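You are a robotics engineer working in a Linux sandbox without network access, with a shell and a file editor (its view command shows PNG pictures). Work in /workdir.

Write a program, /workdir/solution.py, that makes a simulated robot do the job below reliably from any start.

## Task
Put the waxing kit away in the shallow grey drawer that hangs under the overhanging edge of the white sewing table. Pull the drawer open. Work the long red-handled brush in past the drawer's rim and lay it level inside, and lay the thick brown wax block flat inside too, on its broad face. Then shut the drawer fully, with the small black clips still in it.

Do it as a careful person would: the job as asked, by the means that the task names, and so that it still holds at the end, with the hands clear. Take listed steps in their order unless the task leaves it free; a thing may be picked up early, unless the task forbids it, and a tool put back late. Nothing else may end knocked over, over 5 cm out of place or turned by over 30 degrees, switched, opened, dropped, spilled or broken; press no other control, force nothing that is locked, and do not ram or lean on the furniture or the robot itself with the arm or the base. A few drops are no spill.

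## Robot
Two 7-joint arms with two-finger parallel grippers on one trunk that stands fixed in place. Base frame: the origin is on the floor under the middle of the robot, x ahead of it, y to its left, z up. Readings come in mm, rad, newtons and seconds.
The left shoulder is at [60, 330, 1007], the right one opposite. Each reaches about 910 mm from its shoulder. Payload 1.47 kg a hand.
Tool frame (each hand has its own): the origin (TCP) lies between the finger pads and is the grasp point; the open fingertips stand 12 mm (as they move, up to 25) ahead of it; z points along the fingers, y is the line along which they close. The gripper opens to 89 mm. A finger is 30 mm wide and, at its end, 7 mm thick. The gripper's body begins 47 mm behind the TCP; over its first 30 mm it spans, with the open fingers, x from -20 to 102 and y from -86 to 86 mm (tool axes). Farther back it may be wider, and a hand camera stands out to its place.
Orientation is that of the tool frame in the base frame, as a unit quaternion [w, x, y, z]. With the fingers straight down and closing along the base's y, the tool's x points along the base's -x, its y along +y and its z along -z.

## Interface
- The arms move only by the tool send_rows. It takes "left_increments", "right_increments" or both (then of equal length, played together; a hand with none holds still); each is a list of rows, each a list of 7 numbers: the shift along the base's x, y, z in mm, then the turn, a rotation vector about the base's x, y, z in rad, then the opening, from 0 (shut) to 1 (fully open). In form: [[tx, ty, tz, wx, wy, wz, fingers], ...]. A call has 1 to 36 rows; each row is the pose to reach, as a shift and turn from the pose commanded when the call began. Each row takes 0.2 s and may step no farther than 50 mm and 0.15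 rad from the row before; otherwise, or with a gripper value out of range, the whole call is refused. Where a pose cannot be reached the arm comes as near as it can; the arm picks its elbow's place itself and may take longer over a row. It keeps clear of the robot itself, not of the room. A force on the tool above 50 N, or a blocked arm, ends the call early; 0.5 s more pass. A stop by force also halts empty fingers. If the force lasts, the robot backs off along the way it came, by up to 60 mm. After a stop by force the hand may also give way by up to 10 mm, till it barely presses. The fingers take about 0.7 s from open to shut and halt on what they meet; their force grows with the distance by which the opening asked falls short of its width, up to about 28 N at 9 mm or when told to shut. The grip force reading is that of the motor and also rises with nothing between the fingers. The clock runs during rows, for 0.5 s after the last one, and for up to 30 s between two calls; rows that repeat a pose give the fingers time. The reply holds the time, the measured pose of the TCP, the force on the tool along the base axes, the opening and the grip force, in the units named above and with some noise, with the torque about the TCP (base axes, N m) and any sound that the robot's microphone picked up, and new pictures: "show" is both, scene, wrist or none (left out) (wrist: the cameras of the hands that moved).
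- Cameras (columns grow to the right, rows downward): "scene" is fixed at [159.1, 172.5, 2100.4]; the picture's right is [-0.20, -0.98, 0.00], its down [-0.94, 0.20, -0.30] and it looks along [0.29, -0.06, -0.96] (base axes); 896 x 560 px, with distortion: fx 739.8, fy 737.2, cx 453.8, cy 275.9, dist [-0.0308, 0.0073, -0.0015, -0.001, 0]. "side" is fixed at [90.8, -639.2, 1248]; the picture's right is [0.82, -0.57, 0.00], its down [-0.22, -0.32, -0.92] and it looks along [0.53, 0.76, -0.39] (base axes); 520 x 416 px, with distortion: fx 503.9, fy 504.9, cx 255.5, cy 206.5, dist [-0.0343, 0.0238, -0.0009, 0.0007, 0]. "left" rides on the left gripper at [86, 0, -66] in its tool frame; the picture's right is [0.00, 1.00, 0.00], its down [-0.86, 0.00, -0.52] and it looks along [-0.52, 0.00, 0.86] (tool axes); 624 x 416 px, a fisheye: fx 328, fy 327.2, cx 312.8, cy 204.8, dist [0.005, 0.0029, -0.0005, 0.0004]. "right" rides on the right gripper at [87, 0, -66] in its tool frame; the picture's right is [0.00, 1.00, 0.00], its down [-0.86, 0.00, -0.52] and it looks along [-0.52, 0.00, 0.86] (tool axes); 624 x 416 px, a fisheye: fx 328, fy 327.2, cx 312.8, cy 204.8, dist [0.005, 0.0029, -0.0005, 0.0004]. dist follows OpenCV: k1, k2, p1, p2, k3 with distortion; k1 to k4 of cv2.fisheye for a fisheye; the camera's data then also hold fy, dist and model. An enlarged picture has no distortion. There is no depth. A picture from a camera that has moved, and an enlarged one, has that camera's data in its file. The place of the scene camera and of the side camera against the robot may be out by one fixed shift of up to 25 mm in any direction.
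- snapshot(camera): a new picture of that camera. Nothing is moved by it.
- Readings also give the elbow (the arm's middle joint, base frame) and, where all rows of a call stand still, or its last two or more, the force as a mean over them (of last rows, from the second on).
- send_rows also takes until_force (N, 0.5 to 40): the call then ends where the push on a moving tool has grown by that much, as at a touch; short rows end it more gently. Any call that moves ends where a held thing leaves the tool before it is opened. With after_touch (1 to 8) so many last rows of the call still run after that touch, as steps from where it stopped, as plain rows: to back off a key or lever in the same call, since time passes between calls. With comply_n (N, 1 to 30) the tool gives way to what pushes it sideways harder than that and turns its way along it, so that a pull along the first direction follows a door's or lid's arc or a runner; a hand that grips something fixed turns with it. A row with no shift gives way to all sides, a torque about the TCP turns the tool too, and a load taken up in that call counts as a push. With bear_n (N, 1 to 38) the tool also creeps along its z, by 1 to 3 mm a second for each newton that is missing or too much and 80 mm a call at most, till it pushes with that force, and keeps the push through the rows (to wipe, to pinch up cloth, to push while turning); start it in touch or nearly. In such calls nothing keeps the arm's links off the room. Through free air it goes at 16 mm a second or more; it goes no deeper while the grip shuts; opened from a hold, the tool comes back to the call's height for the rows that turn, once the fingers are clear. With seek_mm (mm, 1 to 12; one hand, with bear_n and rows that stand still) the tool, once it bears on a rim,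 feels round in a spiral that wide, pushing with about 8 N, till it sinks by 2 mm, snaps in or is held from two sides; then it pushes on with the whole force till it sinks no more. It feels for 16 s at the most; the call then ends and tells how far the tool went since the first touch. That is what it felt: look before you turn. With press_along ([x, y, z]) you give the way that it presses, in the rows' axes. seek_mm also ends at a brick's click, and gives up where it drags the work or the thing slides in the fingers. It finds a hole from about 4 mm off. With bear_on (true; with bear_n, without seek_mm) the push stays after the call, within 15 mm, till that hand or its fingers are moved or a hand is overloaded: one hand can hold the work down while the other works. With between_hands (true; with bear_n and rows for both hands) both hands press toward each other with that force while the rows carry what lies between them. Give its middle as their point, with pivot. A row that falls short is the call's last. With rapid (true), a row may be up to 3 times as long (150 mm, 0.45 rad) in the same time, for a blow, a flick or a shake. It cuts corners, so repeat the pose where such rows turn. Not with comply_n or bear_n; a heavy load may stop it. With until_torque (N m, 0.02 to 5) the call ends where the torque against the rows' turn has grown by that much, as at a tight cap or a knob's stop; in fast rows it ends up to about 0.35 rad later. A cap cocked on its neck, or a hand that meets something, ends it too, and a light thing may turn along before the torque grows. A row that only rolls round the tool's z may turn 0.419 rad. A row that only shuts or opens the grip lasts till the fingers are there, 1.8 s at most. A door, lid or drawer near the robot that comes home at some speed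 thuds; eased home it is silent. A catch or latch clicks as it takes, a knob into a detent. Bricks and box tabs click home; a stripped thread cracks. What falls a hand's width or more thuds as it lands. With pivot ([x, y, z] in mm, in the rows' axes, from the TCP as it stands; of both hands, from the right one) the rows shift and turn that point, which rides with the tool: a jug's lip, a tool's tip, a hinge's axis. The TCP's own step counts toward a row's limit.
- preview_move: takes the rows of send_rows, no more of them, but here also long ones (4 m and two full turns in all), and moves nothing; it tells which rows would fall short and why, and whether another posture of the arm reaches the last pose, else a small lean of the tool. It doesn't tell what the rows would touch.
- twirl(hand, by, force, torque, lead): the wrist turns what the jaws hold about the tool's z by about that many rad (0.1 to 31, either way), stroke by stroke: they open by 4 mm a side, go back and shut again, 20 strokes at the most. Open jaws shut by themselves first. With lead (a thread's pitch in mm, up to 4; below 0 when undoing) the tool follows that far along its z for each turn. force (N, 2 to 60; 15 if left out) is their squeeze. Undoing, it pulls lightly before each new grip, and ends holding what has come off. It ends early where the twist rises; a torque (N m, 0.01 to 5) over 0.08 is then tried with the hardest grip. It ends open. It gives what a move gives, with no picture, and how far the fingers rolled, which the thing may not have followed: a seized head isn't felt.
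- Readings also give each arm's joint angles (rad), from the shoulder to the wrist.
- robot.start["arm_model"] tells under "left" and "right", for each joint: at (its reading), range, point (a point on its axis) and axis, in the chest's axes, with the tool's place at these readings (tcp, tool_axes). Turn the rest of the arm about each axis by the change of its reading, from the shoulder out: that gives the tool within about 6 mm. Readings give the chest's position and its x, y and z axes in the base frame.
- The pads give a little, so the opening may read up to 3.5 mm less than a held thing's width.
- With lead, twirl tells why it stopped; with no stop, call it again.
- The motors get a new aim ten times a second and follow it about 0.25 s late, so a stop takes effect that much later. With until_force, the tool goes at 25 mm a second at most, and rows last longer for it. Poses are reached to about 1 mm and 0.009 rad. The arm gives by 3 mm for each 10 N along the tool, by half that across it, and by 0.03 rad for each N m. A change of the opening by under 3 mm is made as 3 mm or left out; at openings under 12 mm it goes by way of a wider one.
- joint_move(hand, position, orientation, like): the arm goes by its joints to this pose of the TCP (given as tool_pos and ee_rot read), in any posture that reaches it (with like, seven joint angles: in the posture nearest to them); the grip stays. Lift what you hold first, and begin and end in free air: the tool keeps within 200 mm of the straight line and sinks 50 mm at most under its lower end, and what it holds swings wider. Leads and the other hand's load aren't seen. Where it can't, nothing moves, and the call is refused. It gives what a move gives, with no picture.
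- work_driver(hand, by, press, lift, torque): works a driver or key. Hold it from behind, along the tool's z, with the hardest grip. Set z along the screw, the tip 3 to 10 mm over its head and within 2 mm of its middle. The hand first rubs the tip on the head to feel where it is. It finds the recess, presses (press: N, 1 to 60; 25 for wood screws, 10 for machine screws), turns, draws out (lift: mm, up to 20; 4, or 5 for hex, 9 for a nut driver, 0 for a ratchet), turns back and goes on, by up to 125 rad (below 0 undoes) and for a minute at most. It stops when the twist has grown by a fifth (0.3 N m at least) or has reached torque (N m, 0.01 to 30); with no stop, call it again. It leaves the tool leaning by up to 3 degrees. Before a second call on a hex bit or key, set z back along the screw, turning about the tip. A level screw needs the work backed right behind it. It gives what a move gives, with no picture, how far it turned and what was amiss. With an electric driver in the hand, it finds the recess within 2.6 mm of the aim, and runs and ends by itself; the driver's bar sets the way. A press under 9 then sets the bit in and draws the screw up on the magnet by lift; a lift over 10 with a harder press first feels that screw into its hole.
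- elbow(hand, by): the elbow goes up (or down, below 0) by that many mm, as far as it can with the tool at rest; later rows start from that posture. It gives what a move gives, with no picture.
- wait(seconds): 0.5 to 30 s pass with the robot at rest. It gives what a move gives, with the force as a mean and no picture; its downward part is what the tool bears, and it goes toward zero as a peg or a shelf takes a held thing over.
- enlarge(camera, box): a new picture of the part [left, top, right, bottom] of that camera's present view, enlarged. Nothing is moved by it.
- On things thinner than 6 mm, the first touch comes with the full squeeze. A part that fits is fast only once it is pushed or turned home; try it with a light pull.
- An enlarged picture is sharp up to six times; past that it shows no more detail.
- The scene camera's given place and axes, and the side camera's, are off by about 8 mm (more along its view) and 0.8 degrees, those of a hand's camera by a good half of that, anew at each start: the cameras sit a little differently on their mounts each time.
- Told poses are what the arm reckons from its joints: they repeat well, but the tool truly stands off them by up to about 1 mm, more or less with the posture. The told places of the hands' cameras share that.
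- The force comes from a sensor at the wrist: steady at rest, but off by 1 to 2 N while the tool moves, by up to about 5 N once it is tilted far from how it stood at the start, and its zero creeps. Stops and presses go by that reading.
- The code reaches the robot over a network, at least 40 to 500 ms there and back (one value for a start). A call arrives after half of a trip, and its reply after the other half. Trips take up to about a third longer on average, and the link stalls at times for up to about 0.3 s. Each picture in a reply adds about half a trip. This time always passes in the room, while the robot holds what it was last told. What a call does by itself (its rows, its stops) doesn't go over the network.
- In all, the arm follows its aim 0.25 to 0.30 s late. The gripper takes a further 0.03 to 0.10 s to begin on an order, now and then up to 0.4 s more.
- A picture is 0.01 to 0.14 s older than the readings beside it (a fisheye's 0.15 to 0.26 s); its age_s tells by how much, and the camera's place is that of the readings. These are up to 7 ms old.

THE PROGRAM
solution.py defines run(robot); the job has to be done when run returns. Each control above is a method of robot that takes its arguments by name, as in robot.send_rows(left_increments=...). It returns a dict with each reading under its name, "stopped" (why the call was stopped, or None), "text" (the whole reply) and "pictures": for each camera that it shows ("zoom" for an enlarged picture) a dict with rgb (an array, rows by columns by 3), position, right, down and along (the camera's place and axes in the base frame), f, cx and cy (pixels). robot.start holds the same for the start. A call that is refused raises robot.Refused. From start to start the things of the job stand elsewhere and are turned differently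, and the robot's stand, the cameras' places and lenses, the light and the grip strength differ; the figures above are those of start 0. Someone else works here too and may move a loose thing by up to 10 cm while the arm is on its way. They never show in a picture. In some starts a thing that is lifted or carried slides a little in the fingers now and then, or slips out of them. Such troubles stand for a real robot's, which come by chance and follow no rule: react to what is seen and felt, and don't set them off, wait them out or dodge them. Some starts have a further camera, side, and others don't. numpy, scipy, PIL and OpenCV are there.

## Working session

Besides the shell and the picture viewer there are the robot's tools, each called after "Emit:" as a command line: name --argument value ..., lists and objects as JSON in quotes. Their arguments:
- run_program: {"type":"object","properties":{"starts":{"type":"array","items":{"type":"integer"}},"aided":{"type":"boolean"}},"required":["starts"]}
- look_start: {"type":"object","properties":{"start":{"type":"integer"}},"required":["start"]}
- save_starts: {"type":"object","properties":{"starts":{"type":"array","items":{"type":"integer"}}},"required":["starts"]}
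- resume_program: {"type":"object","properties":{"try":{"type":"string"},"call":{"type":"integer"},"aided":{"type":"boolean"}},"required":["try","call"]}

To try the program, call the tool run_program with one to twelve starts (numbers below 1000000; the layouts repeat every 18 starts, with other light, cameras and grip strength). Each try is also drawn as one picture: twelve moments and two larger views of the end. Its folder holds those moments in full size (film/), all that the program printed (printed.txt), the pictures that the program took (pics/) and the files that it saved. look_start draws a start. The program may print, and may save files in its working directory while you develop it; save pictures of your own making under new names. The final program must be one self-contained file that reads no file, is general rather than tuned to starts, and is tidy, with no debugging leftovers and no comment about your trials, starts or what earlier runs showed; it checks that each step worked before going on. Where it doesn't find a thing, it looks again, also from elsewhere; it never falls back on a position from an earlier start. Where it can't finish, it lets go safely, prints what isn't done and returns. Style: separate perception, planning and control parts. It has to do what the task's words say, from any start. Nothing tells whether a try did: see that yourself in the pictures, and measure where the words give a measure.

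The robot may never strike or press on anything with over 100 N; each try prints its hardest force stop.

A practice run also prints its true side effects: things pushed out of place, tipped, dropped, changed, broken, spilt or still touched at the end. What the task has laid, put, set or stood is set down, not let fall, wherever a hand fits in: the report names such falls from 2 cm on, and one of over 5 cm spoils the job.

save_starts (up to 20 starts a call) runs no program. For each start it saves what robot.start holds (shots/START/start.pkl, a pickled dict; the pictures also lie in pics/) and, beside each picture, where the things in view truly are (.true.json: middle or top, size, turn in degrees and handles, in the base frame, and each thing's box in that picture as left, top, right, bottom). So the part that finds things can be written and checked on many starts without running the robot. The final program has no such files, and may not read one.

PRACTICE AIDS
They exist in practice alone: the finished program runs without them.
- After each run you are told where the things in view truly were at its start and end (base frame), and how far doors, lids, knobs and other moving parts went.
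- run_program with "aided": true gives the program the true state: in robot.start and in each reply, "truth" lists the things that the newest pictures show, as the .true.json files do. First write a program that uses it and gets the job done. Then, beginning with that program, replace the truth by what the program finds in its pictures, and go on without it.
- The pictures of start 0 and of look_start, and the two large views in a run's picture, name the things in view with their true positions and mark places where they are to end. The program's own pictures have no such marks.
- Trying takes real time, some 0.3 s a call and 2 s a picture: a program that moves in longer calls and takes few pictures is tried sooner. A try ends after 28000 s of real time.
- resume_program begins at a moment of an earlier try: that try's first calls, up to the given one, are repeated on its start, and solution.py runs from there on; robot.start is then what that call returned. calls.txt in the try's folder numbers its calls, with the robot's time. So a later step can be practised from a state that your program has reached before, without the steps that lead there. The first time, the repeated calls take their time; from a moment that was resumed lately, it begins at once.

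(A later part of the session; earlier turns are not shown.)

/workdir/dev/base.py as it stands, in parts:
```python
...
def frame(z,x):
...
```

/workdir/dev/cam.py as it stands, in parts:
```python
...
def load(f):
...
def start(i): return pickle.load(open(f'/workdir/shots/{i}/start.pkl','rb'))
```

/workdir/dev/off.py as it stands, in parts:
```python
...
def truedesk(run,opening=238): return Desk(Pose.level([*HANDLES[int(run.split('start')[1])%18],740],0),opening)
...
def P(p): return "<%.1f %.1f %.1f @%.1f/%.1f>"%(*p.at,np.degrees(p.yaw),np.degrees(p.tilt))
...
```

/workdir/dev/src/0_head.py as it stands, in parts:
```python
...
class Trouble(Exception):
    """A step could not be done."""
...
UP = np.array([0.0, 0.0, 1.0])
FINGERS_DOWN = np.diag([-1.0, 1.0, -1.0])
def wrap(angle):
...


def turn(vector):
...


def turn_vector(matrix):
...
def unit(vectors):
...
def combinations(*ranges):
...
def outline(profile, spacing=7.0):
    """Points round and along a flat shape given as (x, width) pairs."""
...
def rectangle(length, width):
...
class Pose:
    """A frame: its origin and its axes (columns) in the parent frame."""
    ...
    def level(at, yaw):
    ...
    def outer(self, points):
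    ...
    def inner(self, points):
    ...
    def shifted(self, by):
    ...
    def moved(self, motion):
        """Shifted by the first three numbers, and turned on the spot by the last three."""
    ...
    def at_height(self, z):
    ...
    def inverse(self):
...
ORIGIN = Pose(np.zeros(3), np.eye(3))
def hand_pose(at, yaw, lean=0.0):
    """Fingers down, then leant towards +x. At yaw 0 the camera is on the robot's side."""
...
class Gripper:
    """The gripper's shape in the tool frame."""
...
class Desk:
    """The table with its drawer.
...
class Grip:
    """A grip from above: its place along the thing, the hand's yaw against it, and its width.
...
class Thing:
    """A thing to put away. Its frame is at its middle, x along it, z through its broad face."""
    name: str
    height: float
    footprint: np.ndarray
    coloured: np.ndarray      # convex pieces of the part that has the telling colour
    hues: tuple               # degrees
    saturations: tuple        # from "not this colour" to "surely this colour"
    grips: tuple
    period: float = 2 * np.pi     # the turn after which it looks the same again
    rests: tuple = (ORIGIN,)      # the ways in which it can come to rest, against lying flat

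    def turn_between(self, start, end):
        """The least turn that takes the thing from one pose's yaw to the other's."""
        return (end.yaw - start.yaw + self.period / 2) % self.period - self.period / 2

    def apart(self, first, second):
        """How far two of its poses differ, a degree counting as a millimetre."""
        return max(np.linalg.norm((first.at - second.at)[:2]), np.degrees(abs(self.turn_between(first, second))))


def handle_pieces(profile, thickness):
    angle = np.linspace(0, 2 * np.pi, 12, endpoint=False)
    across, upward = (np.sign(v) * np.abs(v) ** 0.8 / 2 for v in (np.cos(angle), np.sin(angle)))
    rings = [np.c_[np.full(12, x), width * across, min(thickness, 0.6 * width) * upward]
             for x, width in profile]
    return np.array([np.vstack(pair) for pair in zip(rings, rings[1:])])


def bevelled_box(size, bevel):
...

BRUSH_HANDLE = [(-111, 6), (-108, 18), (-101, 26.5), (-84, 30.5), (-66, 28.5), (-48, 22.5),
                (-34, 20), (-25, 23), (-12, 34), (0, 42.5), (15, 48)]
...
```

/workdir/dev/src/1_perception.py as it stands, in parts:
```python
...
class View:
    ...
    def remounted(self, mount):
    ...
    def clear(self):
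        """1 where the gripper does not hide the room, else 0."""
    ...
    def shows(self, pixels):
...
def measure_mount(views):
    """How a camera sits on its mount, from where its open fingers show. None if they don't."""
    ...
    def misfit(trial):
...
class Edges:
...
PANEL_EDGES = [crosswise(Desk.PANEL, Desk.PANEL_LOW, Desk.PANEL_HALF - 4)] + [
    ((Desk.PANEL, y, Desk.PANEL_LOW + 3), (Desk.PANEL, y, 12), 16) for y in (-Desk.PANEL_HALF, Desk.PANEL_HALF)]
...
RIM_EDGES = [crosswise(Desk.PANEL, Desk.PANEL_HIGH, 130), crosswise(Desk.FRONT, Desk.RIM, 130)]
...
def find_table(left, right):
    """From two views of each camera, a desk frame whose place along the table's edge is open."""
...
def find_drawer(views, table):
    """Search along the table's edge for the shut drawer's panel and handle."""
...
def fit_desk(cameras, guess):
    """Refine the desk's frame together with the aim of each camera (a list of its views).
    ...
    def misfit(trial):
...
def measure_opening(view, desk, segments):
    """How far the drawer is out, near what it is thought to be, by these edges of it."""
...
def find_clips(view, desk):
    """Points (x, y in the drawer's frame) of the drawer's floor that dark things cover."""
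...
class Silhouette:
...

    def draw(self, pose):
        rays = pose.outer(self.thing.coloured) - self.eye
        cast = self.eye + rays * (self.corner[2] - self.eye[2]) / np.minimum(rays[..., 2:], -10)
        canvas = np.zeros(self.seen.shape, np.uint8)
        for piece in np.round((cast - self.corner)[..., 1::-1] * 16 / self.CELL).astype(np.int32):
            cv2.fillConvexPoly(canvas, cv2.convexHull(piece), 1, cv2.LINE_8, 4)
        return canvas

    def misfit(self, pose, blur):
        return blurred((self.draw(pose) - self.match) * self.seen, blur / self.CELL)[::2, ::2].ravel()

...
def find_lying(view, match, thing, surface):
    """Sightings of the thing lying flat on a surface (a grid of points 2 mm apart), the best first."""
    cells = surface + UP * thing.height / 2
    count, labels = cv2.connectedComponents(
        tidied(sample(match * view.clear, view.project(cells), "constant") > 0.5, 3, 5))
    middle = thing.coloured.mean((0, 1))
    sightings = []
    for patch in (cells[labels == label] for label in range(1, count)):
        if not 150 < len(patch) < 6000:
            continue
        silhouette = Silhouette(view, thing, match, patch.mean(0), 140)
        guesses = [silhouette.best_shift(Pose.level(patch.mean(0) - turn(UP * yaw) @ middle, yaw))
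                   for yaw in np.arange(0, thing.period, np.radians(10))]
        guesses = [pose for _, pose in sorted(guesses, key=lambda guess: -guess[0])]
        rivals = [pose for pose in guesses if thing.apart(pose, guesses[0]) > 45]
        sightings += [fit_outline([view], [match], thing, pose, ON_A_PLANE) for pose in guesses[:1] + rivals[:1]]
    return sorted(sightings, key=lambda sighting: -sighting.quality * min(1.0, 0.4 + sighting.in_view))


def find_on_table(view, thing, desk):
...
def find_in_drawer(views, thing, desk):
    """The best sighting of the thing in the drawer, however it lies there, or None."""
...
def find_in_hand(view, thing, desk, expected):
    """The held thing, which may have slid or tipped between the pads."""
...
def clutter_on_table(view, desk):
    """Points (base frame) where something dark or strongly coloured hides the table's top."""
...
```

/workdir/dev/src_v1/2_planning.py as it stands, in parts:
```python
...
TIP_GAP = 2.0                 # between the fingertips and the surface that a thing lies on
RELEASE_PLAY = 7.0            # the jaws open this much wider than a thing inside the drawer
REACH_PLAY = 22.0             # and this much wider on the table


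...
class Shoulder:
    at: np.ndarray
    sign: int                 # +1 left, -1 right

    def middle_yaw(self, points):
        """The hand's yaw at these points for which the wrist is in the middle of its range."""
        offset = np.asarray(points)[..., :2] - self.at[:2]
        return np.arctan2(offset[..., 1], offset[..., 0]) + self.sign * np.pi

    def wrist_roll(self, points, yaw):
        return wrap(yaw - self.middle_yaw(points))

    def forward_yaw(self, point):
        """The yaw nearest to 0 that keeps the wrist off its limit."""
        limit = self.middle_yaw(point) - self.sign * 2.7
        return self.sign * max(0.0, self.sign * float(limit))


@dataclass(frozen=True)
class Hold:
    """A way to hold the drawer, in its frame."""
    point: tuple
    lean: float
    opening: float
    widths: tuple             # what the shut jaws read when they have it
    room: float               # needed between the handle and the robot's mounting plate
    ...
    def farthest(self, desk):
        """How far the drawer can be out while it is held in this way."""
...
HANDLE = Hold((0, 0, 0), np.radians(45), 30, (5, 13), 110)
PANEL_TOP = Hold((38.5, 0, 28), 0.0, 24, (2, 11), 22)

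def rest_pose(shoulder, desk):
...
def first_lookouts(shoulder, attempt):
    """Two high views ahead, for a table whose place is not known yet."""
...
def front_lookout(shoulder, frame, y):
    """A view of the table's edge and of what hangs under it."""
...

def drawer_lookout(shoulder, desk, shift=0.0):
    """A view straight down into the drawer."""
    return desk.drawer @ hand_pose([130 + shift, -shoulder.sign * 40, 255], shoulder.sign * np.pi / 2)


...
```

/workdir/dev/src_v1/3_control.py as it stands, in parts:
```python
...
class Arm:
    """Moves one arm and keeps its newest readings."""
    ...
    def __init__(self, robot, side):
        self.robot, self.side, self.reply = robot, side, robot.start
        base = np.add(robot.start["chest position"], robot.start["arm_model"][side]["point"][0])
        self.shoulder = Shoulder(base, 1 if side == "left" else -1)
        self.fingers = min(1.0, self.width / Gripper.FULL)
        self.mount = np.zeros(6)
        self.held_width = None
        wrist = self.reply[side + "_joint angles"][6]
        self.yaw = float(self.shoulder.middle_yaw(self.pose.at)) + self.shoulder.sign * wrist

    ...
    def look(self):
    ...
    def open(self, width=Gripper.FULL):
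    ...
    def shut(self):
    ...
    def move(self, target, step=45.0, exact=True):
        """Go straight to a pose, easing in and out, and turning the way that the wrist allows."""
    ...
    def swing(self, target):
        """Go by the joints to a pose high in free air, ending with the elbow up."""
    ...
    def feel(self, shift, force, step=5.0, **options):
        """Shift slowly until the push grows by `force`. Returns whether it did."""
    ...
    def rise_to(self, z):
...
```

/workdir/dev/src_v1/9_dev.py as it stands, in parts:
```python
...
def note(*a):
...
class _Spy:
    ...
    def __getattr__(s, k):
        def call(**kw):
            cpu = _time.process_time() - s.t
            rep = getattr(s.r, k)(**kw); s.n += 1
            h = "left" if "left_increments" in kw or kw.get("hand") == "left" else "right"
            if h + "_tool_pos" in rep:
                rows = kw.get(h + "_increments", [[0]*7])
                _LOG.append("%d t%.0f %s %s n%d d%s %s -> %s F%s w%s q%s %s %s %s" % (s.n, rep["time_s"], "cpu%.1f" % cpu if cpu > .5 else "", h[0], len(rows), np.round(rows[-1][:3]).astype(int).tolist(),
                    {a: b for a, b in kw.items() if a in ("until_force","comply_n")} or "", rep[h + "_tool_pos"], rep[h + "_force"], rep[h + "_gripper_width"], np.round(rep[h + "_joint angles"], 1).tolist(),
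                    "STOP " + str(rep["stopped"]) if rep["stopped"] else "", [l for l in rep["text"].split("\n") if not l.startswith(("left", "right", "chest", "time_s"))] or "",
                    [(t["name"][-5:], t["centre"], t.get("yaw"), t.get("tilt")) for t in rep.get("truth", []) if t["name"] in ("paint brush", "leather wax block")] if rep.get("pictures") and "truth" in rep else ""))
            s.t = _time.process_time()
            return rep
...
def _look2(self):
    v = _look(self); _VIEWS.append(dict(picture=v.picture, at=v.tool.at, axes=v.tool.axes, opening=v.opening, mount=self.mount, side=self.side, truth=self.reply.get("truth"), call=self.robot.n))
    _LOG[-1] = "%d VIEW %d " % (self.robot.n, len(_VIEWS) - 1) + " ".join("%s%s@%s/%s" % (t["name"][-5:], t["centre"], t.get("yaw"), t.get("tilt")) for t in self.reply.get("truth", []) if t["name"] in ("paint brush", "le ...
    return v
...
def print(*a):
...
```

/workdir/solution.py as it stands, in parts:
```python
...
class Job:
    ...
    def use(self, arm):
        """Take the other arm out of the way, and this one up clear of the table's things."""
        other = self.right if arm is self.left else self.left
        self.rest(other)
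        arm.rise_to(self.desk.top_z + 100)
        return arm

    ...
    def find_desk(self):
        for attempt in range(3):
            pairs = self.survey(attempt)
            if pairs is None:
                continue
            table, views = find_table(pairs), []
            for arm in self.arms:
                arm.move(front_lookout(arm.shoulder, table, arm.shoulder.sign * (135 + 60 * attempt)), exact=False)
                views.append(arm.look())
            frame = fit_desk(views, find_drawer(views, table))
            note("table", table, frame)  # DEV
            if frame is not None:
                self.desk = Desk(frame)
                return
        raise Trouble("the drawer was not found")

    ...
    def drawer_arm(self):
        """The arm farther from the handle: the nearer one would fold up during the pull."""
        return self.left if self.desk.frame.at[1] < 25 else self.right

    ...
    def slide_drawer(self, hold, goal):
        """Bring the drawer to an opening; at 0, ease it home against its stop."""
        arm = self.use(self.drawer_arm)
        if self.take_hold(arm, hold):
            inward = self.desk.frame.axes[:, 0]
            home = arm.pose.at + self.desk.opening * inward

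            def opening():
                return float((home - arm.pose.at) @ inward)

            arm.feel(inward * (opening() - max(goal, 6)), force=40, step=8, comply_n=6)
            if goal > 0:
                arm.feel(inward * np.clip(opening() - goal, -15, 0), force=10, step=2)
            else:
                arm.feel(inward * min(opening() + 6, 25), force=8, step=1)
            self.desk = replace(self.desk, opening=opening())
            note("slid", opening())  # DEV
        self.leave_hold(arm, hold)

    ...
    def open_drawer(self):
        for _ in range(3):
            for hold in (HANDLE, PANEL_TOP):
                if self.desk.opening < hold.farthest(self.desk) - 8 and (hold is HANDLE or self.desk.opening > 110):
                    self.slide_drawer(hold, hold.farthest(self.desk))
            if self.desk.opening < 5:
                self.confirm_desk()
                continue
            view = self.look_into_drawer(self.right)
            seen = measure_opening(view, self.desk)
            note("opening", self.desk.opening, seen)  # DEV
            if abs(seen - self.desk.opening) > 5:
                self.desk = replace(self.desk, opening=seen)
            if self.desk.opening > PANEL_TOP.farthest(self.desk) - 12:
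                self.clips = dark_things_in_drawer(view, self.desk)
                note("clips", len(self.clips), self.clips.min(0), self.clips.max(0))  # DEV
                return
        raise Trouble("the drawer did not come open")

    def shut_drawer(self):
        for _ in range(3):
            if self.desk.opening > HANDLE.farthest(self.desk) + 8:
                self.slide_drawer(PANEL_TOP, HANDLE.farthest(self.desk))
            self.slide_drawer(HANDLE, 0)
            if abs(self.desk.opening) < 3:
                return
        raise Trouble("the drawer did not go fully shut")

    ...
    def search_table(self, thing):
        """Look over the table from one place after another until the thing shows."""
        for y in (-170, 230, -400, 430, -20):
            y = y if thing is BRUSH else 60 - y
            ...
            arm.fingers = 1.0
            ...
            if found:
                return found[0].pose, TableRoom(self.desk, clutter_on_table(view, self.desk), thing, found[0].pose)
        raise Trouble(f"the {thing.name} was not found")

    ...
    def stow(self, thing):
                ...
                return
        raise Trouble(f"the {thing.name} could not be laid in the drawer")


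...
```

View /workdir/pics/a.png

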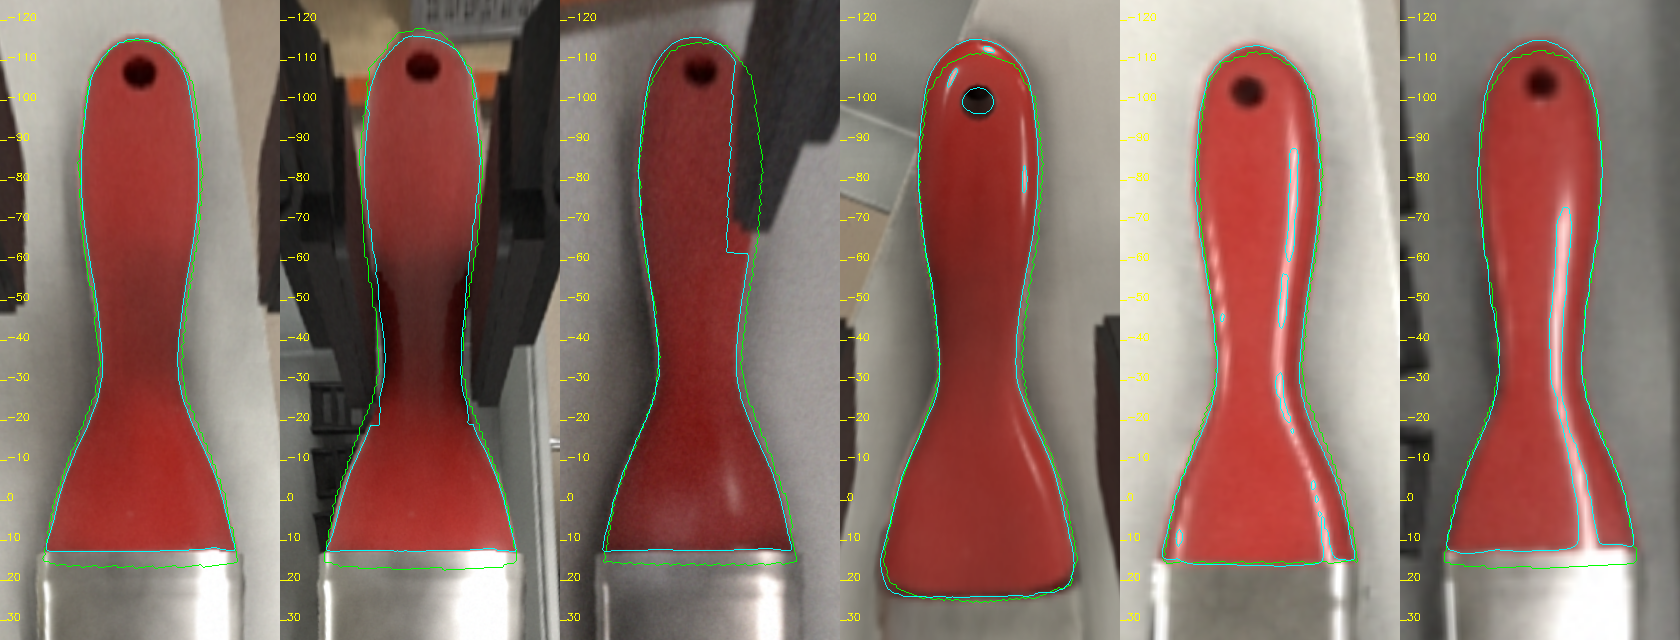

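```bash
cd /workdir && for s in 6 13; do sed -n '18,25p' runs/009_start$s/log.txt | cut -c1-130; done; python3 - <<'EOF'
import sys; sys.path.insert(0,'dev'); import cam, glob, json
seen=set()
for f in glob.glob('/workdir/shots/0/pics/*.true.json')+glob.glob('/workdir/shots/18/pics/*.true.json')+glob.glob('/workdir/shots/36/pics/*.true.json'):
    for t in json.load(open(f))['things']:
        c=t.get('centre'); 
        if c and c[2]>836 and t['name'] not in seen: seen.add(t['name']); print(t['name'],c[0]-605,c[1]+50,c[2]-820,t.get('size'))
EOF
```

```text
17 t44  l n11 d[0,-1,-137]  -> [466.9,-99.2,776.8] F[-0.2,-0.2,0.1] w30.0 q[0.7,0.6,0.3,2.0,-1.6,0.8,0.7]   
18 t46  l n7 d[25,-1,-24] {'until_force': 6} -> [491.5,-100.1,752.7] F[-0.3,-0.5,0.1] w30.0 q[0.7,0.7,0.3,1.9,-1.6,0.7,0.7]   
19 t48  l n3 d[0,0,0]  -> [492.0,-100.1,752.9] F[1.5,-0.9,1.9] w8.4 q[0.7,0.7,0.3,1.9,-1.7,0.7,0.7]   
20 t58  l n30 d[-238,0,0] {'until_force': 40,'comply_n': 6} -> [262.2,-100.1,753.0] F[10.9,-4.2,0.1] w8.0 q[1.0,0.5,0.5,2.2,-1.5,1
21 t60  l n5 d[-8,0,0] {'until_force': 10} -> [254.4,-99.8,753.0] F[11.6,-3.6,0.1] w8.0 q[1.0,0.5,0.5,2.2,-1.5,1.0,1.0]   
# slid 237.60
22 t62  l n2 d[0,0,0]  -> [254.2,-99.8,753.0] F[0.0,-0.3,0.1] w29.6 q[1.0,0.5,0.5,2.2,-1.5,1.0,1.0]   
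23 t64  l n5 d[-22,0,21]  -> [223.4,-100.4,773.4] F[0.1,-0.5,0.0] w29.6 q[1.0,0.4,0.5,2.3,-1.4,1.1,1.0]   
17 t38  l n7 d[24,1,-24] {'until_force': 6} -> [549.0,-147.7,749.0] F[-0.2,0.2,0.3] w29.6 q[0.9,0.8,-0.1,1.6,-1.3,0.6,0.5]   
18 t39  l n3 d[0,0,0]  -> [548.5,-147.8,748.6] F[-0.6,-0.1,0.3] w8.1 q[0.9,0.8,-0.0,1.6,-1.3,0.6,0.5]   
19 t50  l n30 d[-238,0,0] {'until_force': 40,'comply_n': 6} -> [315.7,-147.9,748.4] F[6.3,-4.0,0.5] w8.1 q[1.2,0.6,0.1,2.0,-1.3,0.
20 t51  l n3 d[-5,0,0] {'until_force': 10} -> [310.5,-148.1,748.3] F[6.4,-4.1,0.5] w8.1 q[1.2,0.6,0.1,2.0,-1.3,0.8,0.8]   
# slid 238.00
21 t52  l n2 d[0,0,0]  -> [310.5,-148.1,748.4] F[0.3,0.1,0.2] w29.6 q[1.2,0.6,0.1,2.0,-1.3,0.8,0.8]   
22 t54  l n5 d[-21,0,21]  -> [283.9,-148.2,769.7] F[0.1,0.1,0.4] w29.6 q[1.3,0.5,0.1,2.1,-1.3,0.9,0.8]   
23 t57  l n10 d[0,0,151]  -> [284.0,-148.0,921.2] F[0.1,0.0,0.0] w29.6 q[1.2,0.2,0.2,2.1,-1.0,1.0,0.5]   
```

```bash
cd /workdir && python3 - <<'EOF'
p='dev/src/0_head.py'; s=open(p).read()
s=s.replace('''    rests: tuple = (ORIGIN,) ''','''    cover: tuple = ()             # corners of a flat part that may hide the coloured one
    rests: tuple = (ORIGIN,) ''')
a=s.index('BRUSH_HANDLE = ')
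s=s[:a]+'''BRUSH_HANDLE = [(-111.5, 6), (-108, 17.5), (-101, 25.5), (-84, 29.3), (-66, 27.3), (-48, 21.3),
                (-34, 19), (-25, 21.5), (-12, 33), (0, 41.5), (15, 47)]
BRUSH = Thing(
    "brush", 17.0, outline(BRUSH_HANDLE + [(16, 51), (110, 52)]), handle_pieces(BRUSH_HANDLE, 14.0),
    hues=(-22, 13), saturations=(0.22, 0.42),
    grips=both_ways(Grip(-37, 0, 24), Grip(-75, 0, 29), Grip(32, 0, 50)),
    cover=((15, -25, 8), (15, 25, 8), (50, 25, 8), (50, -25, 8)))
BLOCK = Thing(
    "wax block", 22.0, rectangle(70, 45), bevelled_box((70, 45, 22), 1.5),
    hues=(13, 44), saturations=(0.18, 0.36),
    grips=both_ways(Grip(0, 0, 45), Grip(0, np.pi / 2, 70), Grip(18, 0, 45), Grip(-18, 0, 45)), period=np.pi,
    rests=(ORIGIN, ORIGIN.moved([0, 0, 11.5, np.pi / 2, 0, 0]), ORIGIN.moved([0, 0, 24, 0, np.pi / 2, 0])))


'''
s=s.replace('''def handle_pieces(''','''def both_ways(*grips):
    return tuple(replace(grip, yaw=grip.yaw + half_turn) for grip in grips for half_turn in (0, np.pi))


def handle_pieces(''')
s=s.replace("    grips: tuple\n","    grips: tuple                  # the best first\n")
open(p,'w').write(s)

p='dev/src/1_perception.py'; s=open(p).read()
a=s.index('    def draw(self, pose)'); b=s.index('    def misfit(self, pose, blur)')
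s=s[:a]+'''    def cast(self, points):
        """The cells, in sixteenths, on which the lines of sight through these points fall."""
        rays = points - self.eye
        hits = self.eye + rays * (self.corner[2] - self.eye[2]) / np.minimum(rays[..., 2:], -10)
        return np.round((hits - self.corner)[..., 1::-1] * 16 / self.CELL).astype(np.int32)

    def draw(self, pose):
        canvas = np.zeros(self.seen.shape, np.uint8)
        for piece in self.cast(pose.outer(self.thing.coloured)):
            cv2.fillConvexPoly(canvas, cv2.convexHull(piece), 1, cv2.LINE_8, 4)
        if self.thing.cover:
            cv2.fillConvexPoly(canvas, self.cast(pose.outer(self.thing.cover)), 0, cv2.LINE_8, 4)
        return canvas

'''+s[b:]
open(p,'w').write(s)

p='dev/src/2_planning.py'; s=open(p).read()
s=s.replace('''        return self.sign * max(0.0, self.sign * float(limit))
''','''        return self.sign * max(0.0, self.sign * float(limit))

    def overreach(self, hand):
        """By how much a pose of the hand lies beyond the arm's easy reach."""
        x, y, z = hand.inner(self.at)
        return float(np.hypot(np.hypot(x, y) - self.WRIST_OFFSET, z + self.WRIST_BACK)) - self.REACH

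    def within_reach(self, hand):
        return hand.shifted(unit((self.at - hand.at) * [1, 1, 0]) * max(0.0, self.overreach(hand)))
''')
s=s.replace('''    sign: int                 # +1 left, -1 right
''','''    sign: int                 # +1 left, -1 right

    REACH, WRIST_OFFSET, WRIST_BACK = 628.0, 76.0, 247.0
''')
s=s.replace("PANEL_TOP = Hold((38.5, 0, 28)","PANEL_TOP = Hold((39, 0, 30)")
a=s.index('def drawer_lookout')
s=s[:a]+'''def drawer_lookouts(shoulder, desk):
    """Two views down into the open drawer."""
    places = ((desk.uncovered - 45, 45), (125, 30))
    return [desk.drawer @ hand_pose([x, -shoulder.sign * y, 255], shoulder.sign * np.pi / 2) for x, y in places]


def table_lookout(shoulder, desk, y):
    at = desk.frame.outer([35, y - desk.frame.at[1], Desk.TOP + 260])
    return shoulder.within_reach(hand_pose(at, shoulder.forward_yaw(at), np.radians(13)))


def laid_out(places, points):
    """The ground plan of some points, put at each of the places (x, y, yaw)."""
    cos, sin = np.cos(places[:, 2:]), np.sin(places[:, 2:])
    x, y = points.T[:2]
    return np.stack([places[:, :1] + cos * x - sin * y, places[:, 1:2] + sin * x + cos * y], -1)


def place_of(pose, frame):
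    return np.array([[*frame.inner(pose.at)[:2], pose.yaw - frame.yaw]])


class DistanceMap:
    """Distances in a plane to the nearest of some points."""
    HALF = 700

    def __init__(self, *point_sets):
        free = np.ones((2 * self.HALF, 2 * self.HALF), np.uint8)
        for points in point_sets:
            free[self.cell(points)] = 0
        self.distance = np.minimum(cv2.distanceTransform(free, cv2.DIST_L2, 5), 200)

    def cell(self, points):
        index = np.clip(np.round(points).astype(int) + self.HALF, 0, 2 * self.HALF - 1)
        return index[..., 0], index[..., 1]

    def __call__(self, points):
        return self.distance[self.cell(points)]


def away_from(points, thing, place, margin):
    """Those of some flat points that do not belong to the thing at this place."""
    return points[DistanceMap(laid_out(place, thing.footprint))(points) > margin]


def hand_on(thing, grip):
    """The gripping hand's pose in the thing's frame."""
    axes = turn(UP * grip.yaw) @ FINGERS_DOWN @ turn([0, grip.pitch, 0])
    tips = Gripper.tips(grip.width)
    x, y, _ = [grip.along, 0, 0] - (tips - 10) * axes[:, 2]
    lowest = tips * np.cos(grip.pitch) + 15 * abs(np.sin(grip.pitch))
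    return Pose(np.array([x, y, TIP_GAP + lowest - thing.height / 2]), axes)


def levelled(pose, grip):
    """A thing's pose, turned level about the place where it is gripped."""
    return Pose.level(pose.outer([grip.along, 0, 0]) - turn(UP * pose.yaw) @ [grip.along, 0, 0], pose.yaw)


def workable_grips(thing, pose, shoulder):
    """The thing's grips that the arm can take, each with the least pitch that it needs."""
    for rank, grip in enumerate(thing.grips):
        for pitch in np.radians([0, 8, -8, 15, -15, 22, 30, 38, 45]):
            pitched = replace(grip, pitch=pitch)
            hand = levelled(pose, grip) @ hand_on(thing, pitched)
            if (shoulder.overreach(hand.shifted(UP * 35)) <= 0
                    and abs(shoulder.wrist_roll(hand.at, pose.yaw + grip.yaw)) < 2.6):
                yield pitched, 8 * (rank // 2) + 15 * abs(pitch)
                break


class DrawerRoom:
    """The free room in the open drawer, in its frame."""
    PLAY = 14.0               # how much wider than a thing the jaws open to take it here

    def __init__(self, desk, clips, stowed):
        self.desk, self.clips = desk, DistanceMap(clips)
        self.stowed = DistanceMap(*[laid_out(place_of(pose, desk.drawer), thing.footprint)
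                                    for thing, pose in stowed.items()])

    def gap(self, places, points, heights=0.0):
        """The least clearance of points that come straight down to these heights over the floor."""
        flat = laid_out(places, points)
        x, y, z = flat[..., 0], flat[..., 1], heights + Desk.FLOOR
        beside_or_above = ((x - Desk.PANEL - 4, z - Desk.PANEL_HIGH),
                           (np.minimum(x - Desk.FRONT, Desk.HALF - np.abs(y)), z - Desk.RIM),
                           (self.desk.uncovered - x, z - Desk.TOP),
                           (self.clips(flat), heights - 8), (self.stowed(flat), heights - 23))
        return np.min([np.maximum(*pair).min(-1) for pair in beside_or_above], 0)

    def hand_gap(self, places, thing, hand, opening, lift=0.0):
        skin = hand.outer(Gripper.skin(opening))
        return self.gap(places, skin, skin[:, 2] + thing.height / 2 + lift)

    def best_place(self, thing, hand, width, shoulder, now):
        """The merit and pose of the best place for a thing at `now`, with `hand` in its frame."""
        drawer = self.desk.drawer
        roll_now = shoulder.wrist_roll(now.at, now.yaw + hand.yaw + np.pi)

        def merit(places):
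            gaps = self.gap(places, thing.footprint)
            free = gaps > 0
            gaps[free] = np.minimum(gaps[free], self.hand_gap(places[free], thing, hand, width + RELEASE_PLAY))
            gaps[~free] = -100
            at = drawer.outer(np.c_[laid_out(places, hand.at[None])[:, 0], 0 * gaps])
            roll = shoulder.wrist_roll(at, places[:, 2] + drawer.yaw + hand.yaw + np.pi)
            room_taken = 0.01 * places[:, 0] + 0.005 * places[:, 1]
            return np.minimum(gaps, 14) - 1.2 * np.abs(roll - roll_now) - room_taken - 100 * (np.abs(roll) > 2.6)

        places = combinations(np.arange(67, 235, 8), np.arange(-120, 121, 10), np.radians(np.arange(0, 360, 10)))
        coarse = places[np.argsort(merit(places))[-8:]]
        nearby = combinations(np.arange(-6, 7, 1.5), np.arange(-12, 13, 3), np.radians(np.arange(-7.5, 8, 2.5)))
        places = (coarse[:, None] + nearby).reshape(-1, 3)
        merits = merit(places)
        x, y, yaw = places[np.argmax(merits)]
        return float(merits.max()), drawer @ Pose.level([x, y, Desk.FLOOR + thing.height / 2], yaw)

    def grip_merit(self, thing, grip, pose, shoulder):
        pose = levelled(pose, grip)
        lift = pose.at[2] - thing.height / 2 - self.desk.floor_z
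        place = place_of(pose, self.desk.drawer)
        gap = self.hand_gap(place, thing, hand_on(thing, grip), grip.width + self.PLAY, lift)[0]
        return 3 * min(gap, 6) if gap >= 0 else -np.inf

    def route(self, thing, start, place):
        return [start.at_height(self.desk.top_z + CARRY_LIFT + thing.height / 2)]


class TableRoom:
    """What else lies on the table round a thing, in the desk's frame."""
    PLAY = 22.0
    TALLEST = 80.0

    def __init__(self, drawer, clutter, thing, pose):
        self.drawer, self.frame = drawer, drawer.desk.frame
        points = self.frame.inner(clutter)[:, :2]
        self.clutter = DistanceMap(away_from(points, thing, place_of(pose, self.frame), 1.3 * thing.height))

    def grip_merit(self, thing, grip, pose, shoulder):
        """How well a grip suits both the thing's surroundings and a place in the drawer."""
        hand = hand_on(thing, grip)
        skin = hand.outer(Gripper.skin(min(grip.width + self.PLAY, Gripper.FULL)))
        crowded = self.clutter(laid_out(place_of(pose, self.frame), skin))[0] < 3
        lowest = np.min(skin[crowded, 2] + thing.height / 2, initial=self.TALLEST)
        return self.drawer.best_place(thing, hand, grip.width, shoulder, pose)[0] - 0.2 * (self.TALLEST - lowest)

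    def route(self, thing, start, place):
        """Poses for a carried thing: over the table to the drawer, then out over its place."""
        here, there = place_of(start, self.frame)[0], place_of(place, self.frame)[0]
        lane = Desk.EDGE + 55
        there[2] = here[2] + wrap(there[2] - here[2])
        stops = np.array([here, [lane, here[1], there[2]], [lane, *there[1:]], there])
        swept = np.vstack([np.linspace(a, b, 25) for a, b in zip(stops, stops[1:])])
        lift = CARRY_LIFT if self.clutter(laid_out(swept, thing.footprint)).min() > 8 else self.TALLEST + 20
        return [self.frame @ Pose.level([x, y, Desk.TOP + lift + thing.height / 2], yaw) for x, y, yaw in stops]


def choose_grip(thing, pose, shoulder, room):
    """The best grip on a thing that lies at `pose` in this room, or None."""
    merits = {grip: room.grip_merit(thing, grip, pose, shoulder) - cost
              for grip, cost in workable_grips(thing, pose, shoulder)}
    return max((grip for grip in merits if merits[grip] > -np.inf), key=merits.get, default=None)


def lies_well(thing, pose, desk):
    """Whether the thing lies level, low on the drawer's floor and within its walls."""
    x, y = laid_out(place_of(pose, desk.drawer), thing.footprint)[0].T
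    return (pose.tilt < np.radians(6) and abs(pose.at[2] - thing.height / 2 - desk.floor_z) < 6
            and x.min() > Desk.FRONT - 5 and np.abs(y).max() < Desk.HALF + 5)


'''
s=s.replace("REACH_PLAY = 22.0             # and this much wider on the table\n","CARRY_LIFT = 35.0             # of a carried thing over a clear table\n")
open(p,'w').write(s)

p='dev/src/3_control.py'; s=open(p).read()
s=s.replace("self.mount = np.zeros(6)","self.mount = ORIGIN")
open(p,'w').write(s)
p='dev/src/9_dev.py'; s=open(p).read()
s=s.replace("mount=self.mount,","mount=np.r_[self.mount.at, turn_vector(self.mount.axes)], tag=__import__('sys')._getframe(1).f_code.co_name,")
s=s.replace('"STOP " + str(rep["stopped"])','"STOP " + str(rep["stopped"]).replace("the force on the tool changed by as much as was asked", "touch")')
open(p,'w').write(s)
EOF
cat > dev/src/4_job.py <<'EOF'
# ======================================================================================
# The job
# ======================================================================================

class Job:
    def __init__(self, robot):
        self.left, self.right = self.arms = Arm(robot, "left"), Arm(robot, "right")
        self.desk = None
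        self.clips = None
        self.stowed = {}
        self.false_leads = []

    def use(self, arm):
        """Take the other arm out of the way, and this one up clear of the table's things."""
        self.rest(self.right if arm is self.left else self.left)
        arm.rise_to(self.desk.top_z + 125)
        return arm

    def rest(self, arm):
        pose = rest_pose(arm.shoulder, self.desk)
        if np.linalg.norm(arm.pose.at - pose.at) > 30:
            arm.rise_to(self.desk.top_z + 170)
            arm.swing(pose)

    def arm_near(self, y):
        return self.left if y > 0 else self.right

    def let_go(self):
        """Set down what a hand still holds where it is, and take the hand off it."""
        for arm in self.arms:
            if arm.fingers == 0:
                if arm.held_width is not None:
                    arm.held_width = None
                    arm.feel(UP * (self.desk.floor_z + 20 - arm.pose.at[2]), force=4)
                arm.open(arm.width + 12)
                arm.feel(-60 * arm.pose.axes[:, 2], force=10)

    # ---- finding the drawer ----------------------------------------------------------

    def survey(self, arm, attempt):
        """Two high views ahead, which also show how the hand's camera is mounted."""
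        arm.fingers, views = 1.0, []
        for pose in first_lookouts(arm.shoulder, attempt):
            arm.swing(pose)
            views.append(arm.look())
        arm.mount = measure_mount(views) or arm.mount
        return [view.remounted(arm.mount) for view in views]

    def find_desk(self):
        for attempt in range(3):
            left, right = cameras = [self.survey(arm, attempt) for arm in self.arms]
            table = find_table(left, right)
            for arm, views in zip(self.arms, cameras):
                arm.move(front_lookout(arm.shoulder, table, arm.shoulder.sign * (135 + 50 * attempt)), exact=False)
                views.append(arm.look())
            fit = fit_desk(cameras, find_drawer(left + right, table))
            note("table", table, fit and fit[0])  # DEV
            if fit:
                frame, (self.left.mount, self.right.mount) = fit
                self.desk = Desk(frame)
                return
        raise Trouble("the drawer was not found")

    # ---- moving the drawer -----------------------------------------------------------

    @property
    def drawer_arm(self):
        """The arm farther from the handle: the nearer one would fold up during the pull."""
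        return self.arm_near(25 - self.desk.frame.at[1])

    def take_hold(self, arm, hold):
        ready = hold.pose(self.desk, arm.shoulder, back=35)
        arm.fingers = hold.opening / Gripper.FULL
        arm.move(ready.at_height(self.desk.top_z + 90))
        arm.move(ready, step=25)
        blocked = arm.feel(hold.pose(self.desk, arm.shoulder).at - arm.pose.at, force=6)
        return not blocked and hold.widths[0] <= arm.shut() <= hold.widths[1]

    def slide_drawer(self, hold, goal):
        """Bring the drawer to an opening; at 0, ease it home against its stop."""
        arm = self.use(self.drawer_arm)
        if self.take_hold(arm, hold):
            inward = self.desk.frame.axes[:, 0]
            home = arm.pose.at + self.desk.opening * inward

            def opening():
                return float((home - arm.pose.at) @ inward)

            arm.feel(inward * (opening() - max(goal, 6)), force=40, step=8)
            for force in (8, 15, 15) if goal == 0 else ():
                if arm.feel(inward * min(opening() + 8, 25), force, step=1) and opening() < 1.5:
                    break
            self.desk = replace(self.desk, opening=max(0.0, opening()))
            note("slid", opening())  # DEV
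        arm.open(hold.opening)
        arm.feel(-32 * arm.pose.axes[:, 2], force=10)

    def look_at_drawer(self, arm):
        """Views of the drawer, from above if it is open; they also tell how far that is."""
        self.use(arm)
        is_open = self.desk.opening > 60
        arm.fingers, views = 1.0, []
        for pose in drawer_lookouts(arm.shoulder, self.desk) if is_open else [front_lookout(arm.shoulder, self.desk.drawer, 0)]:
            arm.move(pose, exact=False)
            views.append(arm.look())
        seen = measure_opening(views[-1], self.desk, RIM_EDGES if is_open else PANEL_EDGES)
        note("opening", self.desk.opening, seen)  # DEV
        if abs(seen - self.desk.opening) > 2.5:
            self.desk = replace(self.desk, opening=max(0.0, seen))
        return views

    def open_drawer(self):
        for _ in range(3):
            for hold, least in ((HANDLE, 0), (PANEL_TOP, 100)):
                if least <= self.desk.opening < hold.farthest(self.desk) - 8:
                    self.slide_drawer(hold, hold.farthest(self.desk))
            if self.desk.opening < 5:
                self.use(self.drawer_arm)
                self.find_desk()
                continue
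            view = self.look_at_drawer(self.right)[-1]
            if self.desk.opening > PANEL_TOP.farthest(self.desk) - 12:
                self.clips = find_clips(view, self.desk)
                note("clips", len(self.clips), self.clips.min(0), self.clips.max(0))  # DEV
                return
        raise Trouble("the drawer did not come open")

    def shut_drawer(self):
        for _ in range(3):
            if self.desk.opening > HANDLE.farthest(self.desk) + 8:
                self.slide_drawer(PANEL_TOP, HANDLE.farthest(self.desk))
            if self.desk.opening <= HANDLE.farthest(self.desk) + 8:
                self.slide_drawer(HANDLE, 0)
            self.look_at_drawer(self.drawer_arm)
            if self.desk.opening < 2.5:
                return
        raise Trouble("the drawer did not go fully shut")

    # ---- putting a thing away --------------------------------------------------------

    def drawer_room(self):
        return DrawerRoom(self.desk, self.clips, self.stowed)

    def search_table(self, thing):
        """Look over the table from one place after another until the thing shows."""
        for y in (-190, 230, -400, 430, -20):
            y = y if thing is BRUSH else 40 - y
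            arm = self.use(self.arm_near(y))
            arm.fingers = 1.0
            arm.move(table_lookout(arm.shoulder, self.desk, y), exact=False)
            view = arm.look()
            for found in find_on_table(view, thing, self.desk):
                note("sighting", thing.name, found.pose, found.quality, found.in_view)  # DEV
                tried = any(np.linalg.norm(found.pose.at - lead) < 35 for lead in self.false_leads)
                if found.quality > 0.6 and found.in_view > 0.3 and not tried:
                    return found.pose, TableRoom(self.drawer_room(), clutter_on_table(view, self.desk), thing, found.pose)
        self.false_leads.clear()
        raise Trouble(f"the {thing.name} was not found")

    def look_closer(self, arm, thing, grip, pose, height):
        """Where the thing lies as seen from this high over its grip, with the sense it had."""
        arm.move(arm.shoulder.within_reach((pose @ hand_on(thing, grip)).shifted(UP * height)))
        for found in find_on_table(arm.look(), thing, self.desk):
            note("closer", thing.name, found.pose, found.quality, found.in_view)  # DEV
            if found.quality > 0.7 and found.in_view > 0.4 and np.linalg.norm(found.pose.at - pose.at) < 130:
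                return Pose.level(found.pose.at, pose.yaw + thing.turn_between(pose, found.pose))
        self.false_leads.append(pose.at)
        raise Trouble(f"the {thing.name} is not where it seemed to be")

    def reach_on_table(self, thing):
        """Bring a hand down over the thing, following it if it is moved meanwhile."""
        pose, room = self.search_table(thing)
        for _ in range(4):
            arm = self.use(self.arm_near(pose.at[1]))
            grip = choose_grip(thing, pose, arm.shoulder, room)
            note("grip", grip)  # DEV
            if grip is None:
                raise Trouble(f"the {thing.name} is out of reach")
            for height, opening in ((110, Gripper.FULL), (thing.height + 14, grip.width + room.PLAY)):
                arm.fingers = min(1.0, opening / Gripper.FULL)
                before, pose = pose, self.look_closer(arm, thing, grip, pose, height)
                if thing.apart(before, pose) > 15:
                    break
            else:
                return arm, grip, pose, room
        raise Trouble(f"the {thing.name} does not stay in one place")

    def reach_in_drawer(self, arm, thing, pose):
        room = self.drawer_room()
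        grip = choose_grip(thing, pose, arm.shoulder, room)
        note("grip", grip)  # DEV
        if grip is None:
            raise Trouble(f"the hand has no room round the {thing.name}")
        pose = levelled(pose, grip)
        hand = pose @ hand_on(thing, grip)
        arm.fingers = (grip.width + room.PLAY) / Gripper.FULL
        arm.move(hand.at_height(self.desk.top_z + 60))
        return arm, grip, pose, room

    def grasp(self, arm, thing, grip, pose):
        """Shut the fingers on a thing below them. Returns its pose in the tool frame."""
        hand = pose @ hand_on(thing, grip)
        arm.move(hand.at_height(arm.pose.at[2]))
        if arm.feel(hand.at - arm.pose.at, force=4, step=3):
            if arm.pose.at[2] > hand.at[2] + 4:
                raise Trouble(f"the fingers met something on their way to the {thing.name}")
            arm.move(arm.pose.shifted(UP * (TIP_GAP + Gripper.tips(grip.width) - Gripper.tips(arm.width))))
        if abs(arm.shut() - grip.width) > 6:
            raise Trouble(f"the fingers missed the {thing.name}")
        arm.held_width = arm.width
        return arm.pose.inverse() @ pose

    def set_down(self, arm, thing, grip, in_hand):
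        """See how the thing sits in the fingers by now, and lower it onto a free place."""
        for _ in range(3):
            expected = arm.pose @ in_hand
            seen = find_in_hand(arm.look(), thing, self.desk, expected)
            note("in hand", expected, seen.pose, np.degrees(seen.pose.tilt), seen.quality, seen.in_view)  # DEV
            now = seen.pose if seen.quality > 0.6 else expected
            lowest = now.outer(np.insert(thing.footprint, 2, 0, 1))[:, 2].min()
            sag = max(0.0, expected.at[2] - lowest)
            now = levelled(now, grip).at_height(expected.at[2])
            in_hand = arm.pose.inverse() @ now
            merit, place = self.drawer_room().best_place(thing, in_hand.inverse(), arm.width, arm.shoulder, now)
            note("place", merit, self.desk.drawer.inverse() @ place, place)  # DEV
            target, carrying = place @ in_hand.inverse(), arm.pose.at[2]
            arm.move(target.at_height(carrying), step=20)
            if not arm.feel(target.at + UP * (10 + sag) - arm.pose.at, force=5):
                arm.feel(-UP * (16 + sag), force=5, step=1.5)
            note("touch", arm.pose.at - target.at)  # DEV
            if arm.pose.at[2] < target.at[2] + thing.height:
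                arm.open(arm.width + RELEASE_PLAY)
                arm.feel(UP * 80, force=8)
                return
            arm.rise_to(carrying)
        raise Trouble(f"the {thing.name} did not get down to the drawer's floor")

    def stow(self, thing):
        """Lay the thing in the drawer; take it up again for as long as it doesn't lie well."""
        arm, inside = self.right, None
        for _ in range(7):
            slipped = False
            try:
                arm, grip, pose, room = (self.reach_in_drawer(arm, thing, inside.pose) if inside
                                         else self.reach_on_table(thing))
                in_hand = self.grasp(arm, thing, grip, pose)
                _, place = self.drawer_room().best_place(thing, in_hand.inverse(), arm.width, arm.shoulder, pose)
                for stop in room.route(thing, pose, place):
                    arm.move(arm.shoulder.within_reach(stop @ in_hand.inverse()), step=25)
                self.set_down(arm, thing, grip, in_hand)
            except Trouble as trouble:
                print("Setback:", trouble)
                slipped = isinstance(trouble, Slipped)
                self.let_go()
            inside = find_in_drawer(self.look_at_drawer(arm), thing, self.desk)
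            note("inside", inside and (inside.pose, np.degrees(inside.pose.tilt), inside.quality))  # DEV
            if inside and inside.quality < 0.55:
                inside = None
            if inside and lies_well(thing, inside.pose, self.desk) and not slipped:
                self.stowed[thing] = inside.pose
                return
        raise Trouble(f"the {thing.name} could not be laid in the drawer")


def run(robot):
    job = Job(robot)
    steps = [("find the drawer", job.find_desk),
             ("open the drawer", job.open_drawer),
             ("lay the brush in it", lambda: job.stow(BRUSH)),
             ("lay the wax block in it", lambda: job.stow(BLOCK)),
             ("shut the drawer", job.shut_drawer)]
    for index, (_, step) in enumerate(steps):
        try:
            step()
        except (Trouble, robot.Refused) as trouble:
            job.let_go()
            print(f"Stopped, as {trouble}. Not done:", ", ".join(name for name, _ in steps[index:]))
            return
    print("Done")
EOF
dev/build.sh; cat > dev/t.py <<'EOF'
exec(open('dev/off.py').read())
run='009_start0'; V=views(run); D=truedesk(run); c=find_clips(V[6],D)
L,R=Shoulder(np.array([60,330,1007.]),1),Shoulder(np.array([60,-330,1007.]),-1)
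room=DrawerRoom(D,c,{}); print(len(Gripper.skin(30)))
for yaw in (82,-86,4):
    pose=Pose.level([671,-173,828.5],np.radians(yaw)); t=time.time()
    T=TableRoom(room,clutter_on_table(V[7],D),BRUSH,pose)
    g=choose_grip(BRUSH,pose,R,T); m,p=room.best_place(BRUSH,hand_on(BRUSH,g),g.width,R,pose); pl=place_of(p,D.drawer)
    print(g,m,P(D.drawer.inverse()@p),room.gap(pl,BRUSH.footprint),room.hand_gap(pl,BRUSH,hand_on(BRUSH,g),31),T.route(BRUSH,pose,p)[0].at[2],time.time()-t)
    r2=DrawerRoom(D,c,{BRUSH:p})
    for b in ((813,384,171),(832,232,-161),(778,123,-121),(683,51,-29)):
        pose=Pose.level([*b[:2],831],np.radians(b[2])); T=TableRoom(r2,clutter_on_table(V[14],D),BLOCK,Pose.level([813,384,831],3))
        g=choose_grip(BLOCK,pose,L,T); m,q=r2.best_place(BLOCK,hand_on(BLOCK,g),g.width,L,pose); print('   ',g,round(m,1),P(D.drawer.inverse()@q),T.route(BLOCK,pose,q)[0].at[2])
EOF
python3 dev/t.py
```

```text
192
Grip(along=-37, yaw=0, width=24, pitch=np.float64(0.0)) 3.194653151866743 <100.5 30.0 -20.5 @-102.5/0.0> [7.49] [8.39] 928.5 0.8206071853637695
    Grip(along=0, yaw=0, width=45, pitch=np.float64(0.2617993877991494)) 9.6 <187.0 81.0 -18.0 @-122.5/0.0> 866.0
    Grip(along=0, yaw=0, width=45, pitch=np.float64(0.3839724354387525)) 10.6 <187.0 84.0 -18.0 @-132.5/0.0> 866.0
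    Grip(along=0, yaw=4.71238898038469, width=70, pitch=np.float64(0.2617993877991494)) 6.5 <187.0 61.0 -18.0 @-35.0/0.0> 866.0
    Grip(along=0, yaw=3.141592653589793, width=45, pitch=np.float64(0.0)) 9.7 <180.5 84.0 -18.0 @-60.0/0.0> 866.0
Grip(along=-37, yaw=3.141592653589793, width=24, pitch=np.float64(0.0)) 6.171391000157492 <100.5 29.0 -20.5 @-102.5/0.0> [8.2] [8.39] 928.5 0.7560632228851318
    Grip(along=0, yaw=0, width=45, pitch=np.float64(0.2617993877991494)) 9.6 <187.0 81.0 -18.0 @-122.5/0.0> 866.0
    Grip(along=0, yaw=0, width=45, pitch=np.float64(0.3839724354387525)) 10.5 <188.5 83.0 -18.0 @-130.0/0.0> 866.0
    Grip(along=0, yaw=4.71238898038469, width=70, pitch=np.float64(0.2617993877991494)) 6.5 <187.0 61.0 -18.0 @-35.0/0.0> 866.0
    Grip(along=0, yaw=3.141592653589793, width=45, pitch=np.float64(0.0)) 9.3 <180.5 87.0 -18.0 @-65.0/0.0> 866.0
Grip(along=-37, yaw=3.141592653589793, width=24, pitch=np.float64(0.0)) 4.286435408003614 <100.5 29.0 -20.5 @-102.5/0.0> [8.2] [8.39] 928.5 0.46953582763671875
    Grip(along=0, yaw=0, width=45, pitch=np.float64(0.2617993877991494)) 9.6 <187.0 81.0 -18.0 @-122.5/0.0> 866.0
    Grip(along=0, yaw=0, width=45, pitch=np.float64(0.3839724354387525)) 10.5 <188.5 83.0 -18.0 @-130.0/0.0> 866.0
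    Grip(along=0, yaw=4.71238898038469, width=70, pitch=np.float64(0.2617993877991494)) 6.5 <187.0 61.0 -18.0 @-35.0/0.0> 866.0
    Grip(along=0, yaw=3.141592653589793, width=45, pitch=np.float64(0.0)) 9.3 <180.5 87.0 -18.0 @-65.0/0.0> 866.0
```

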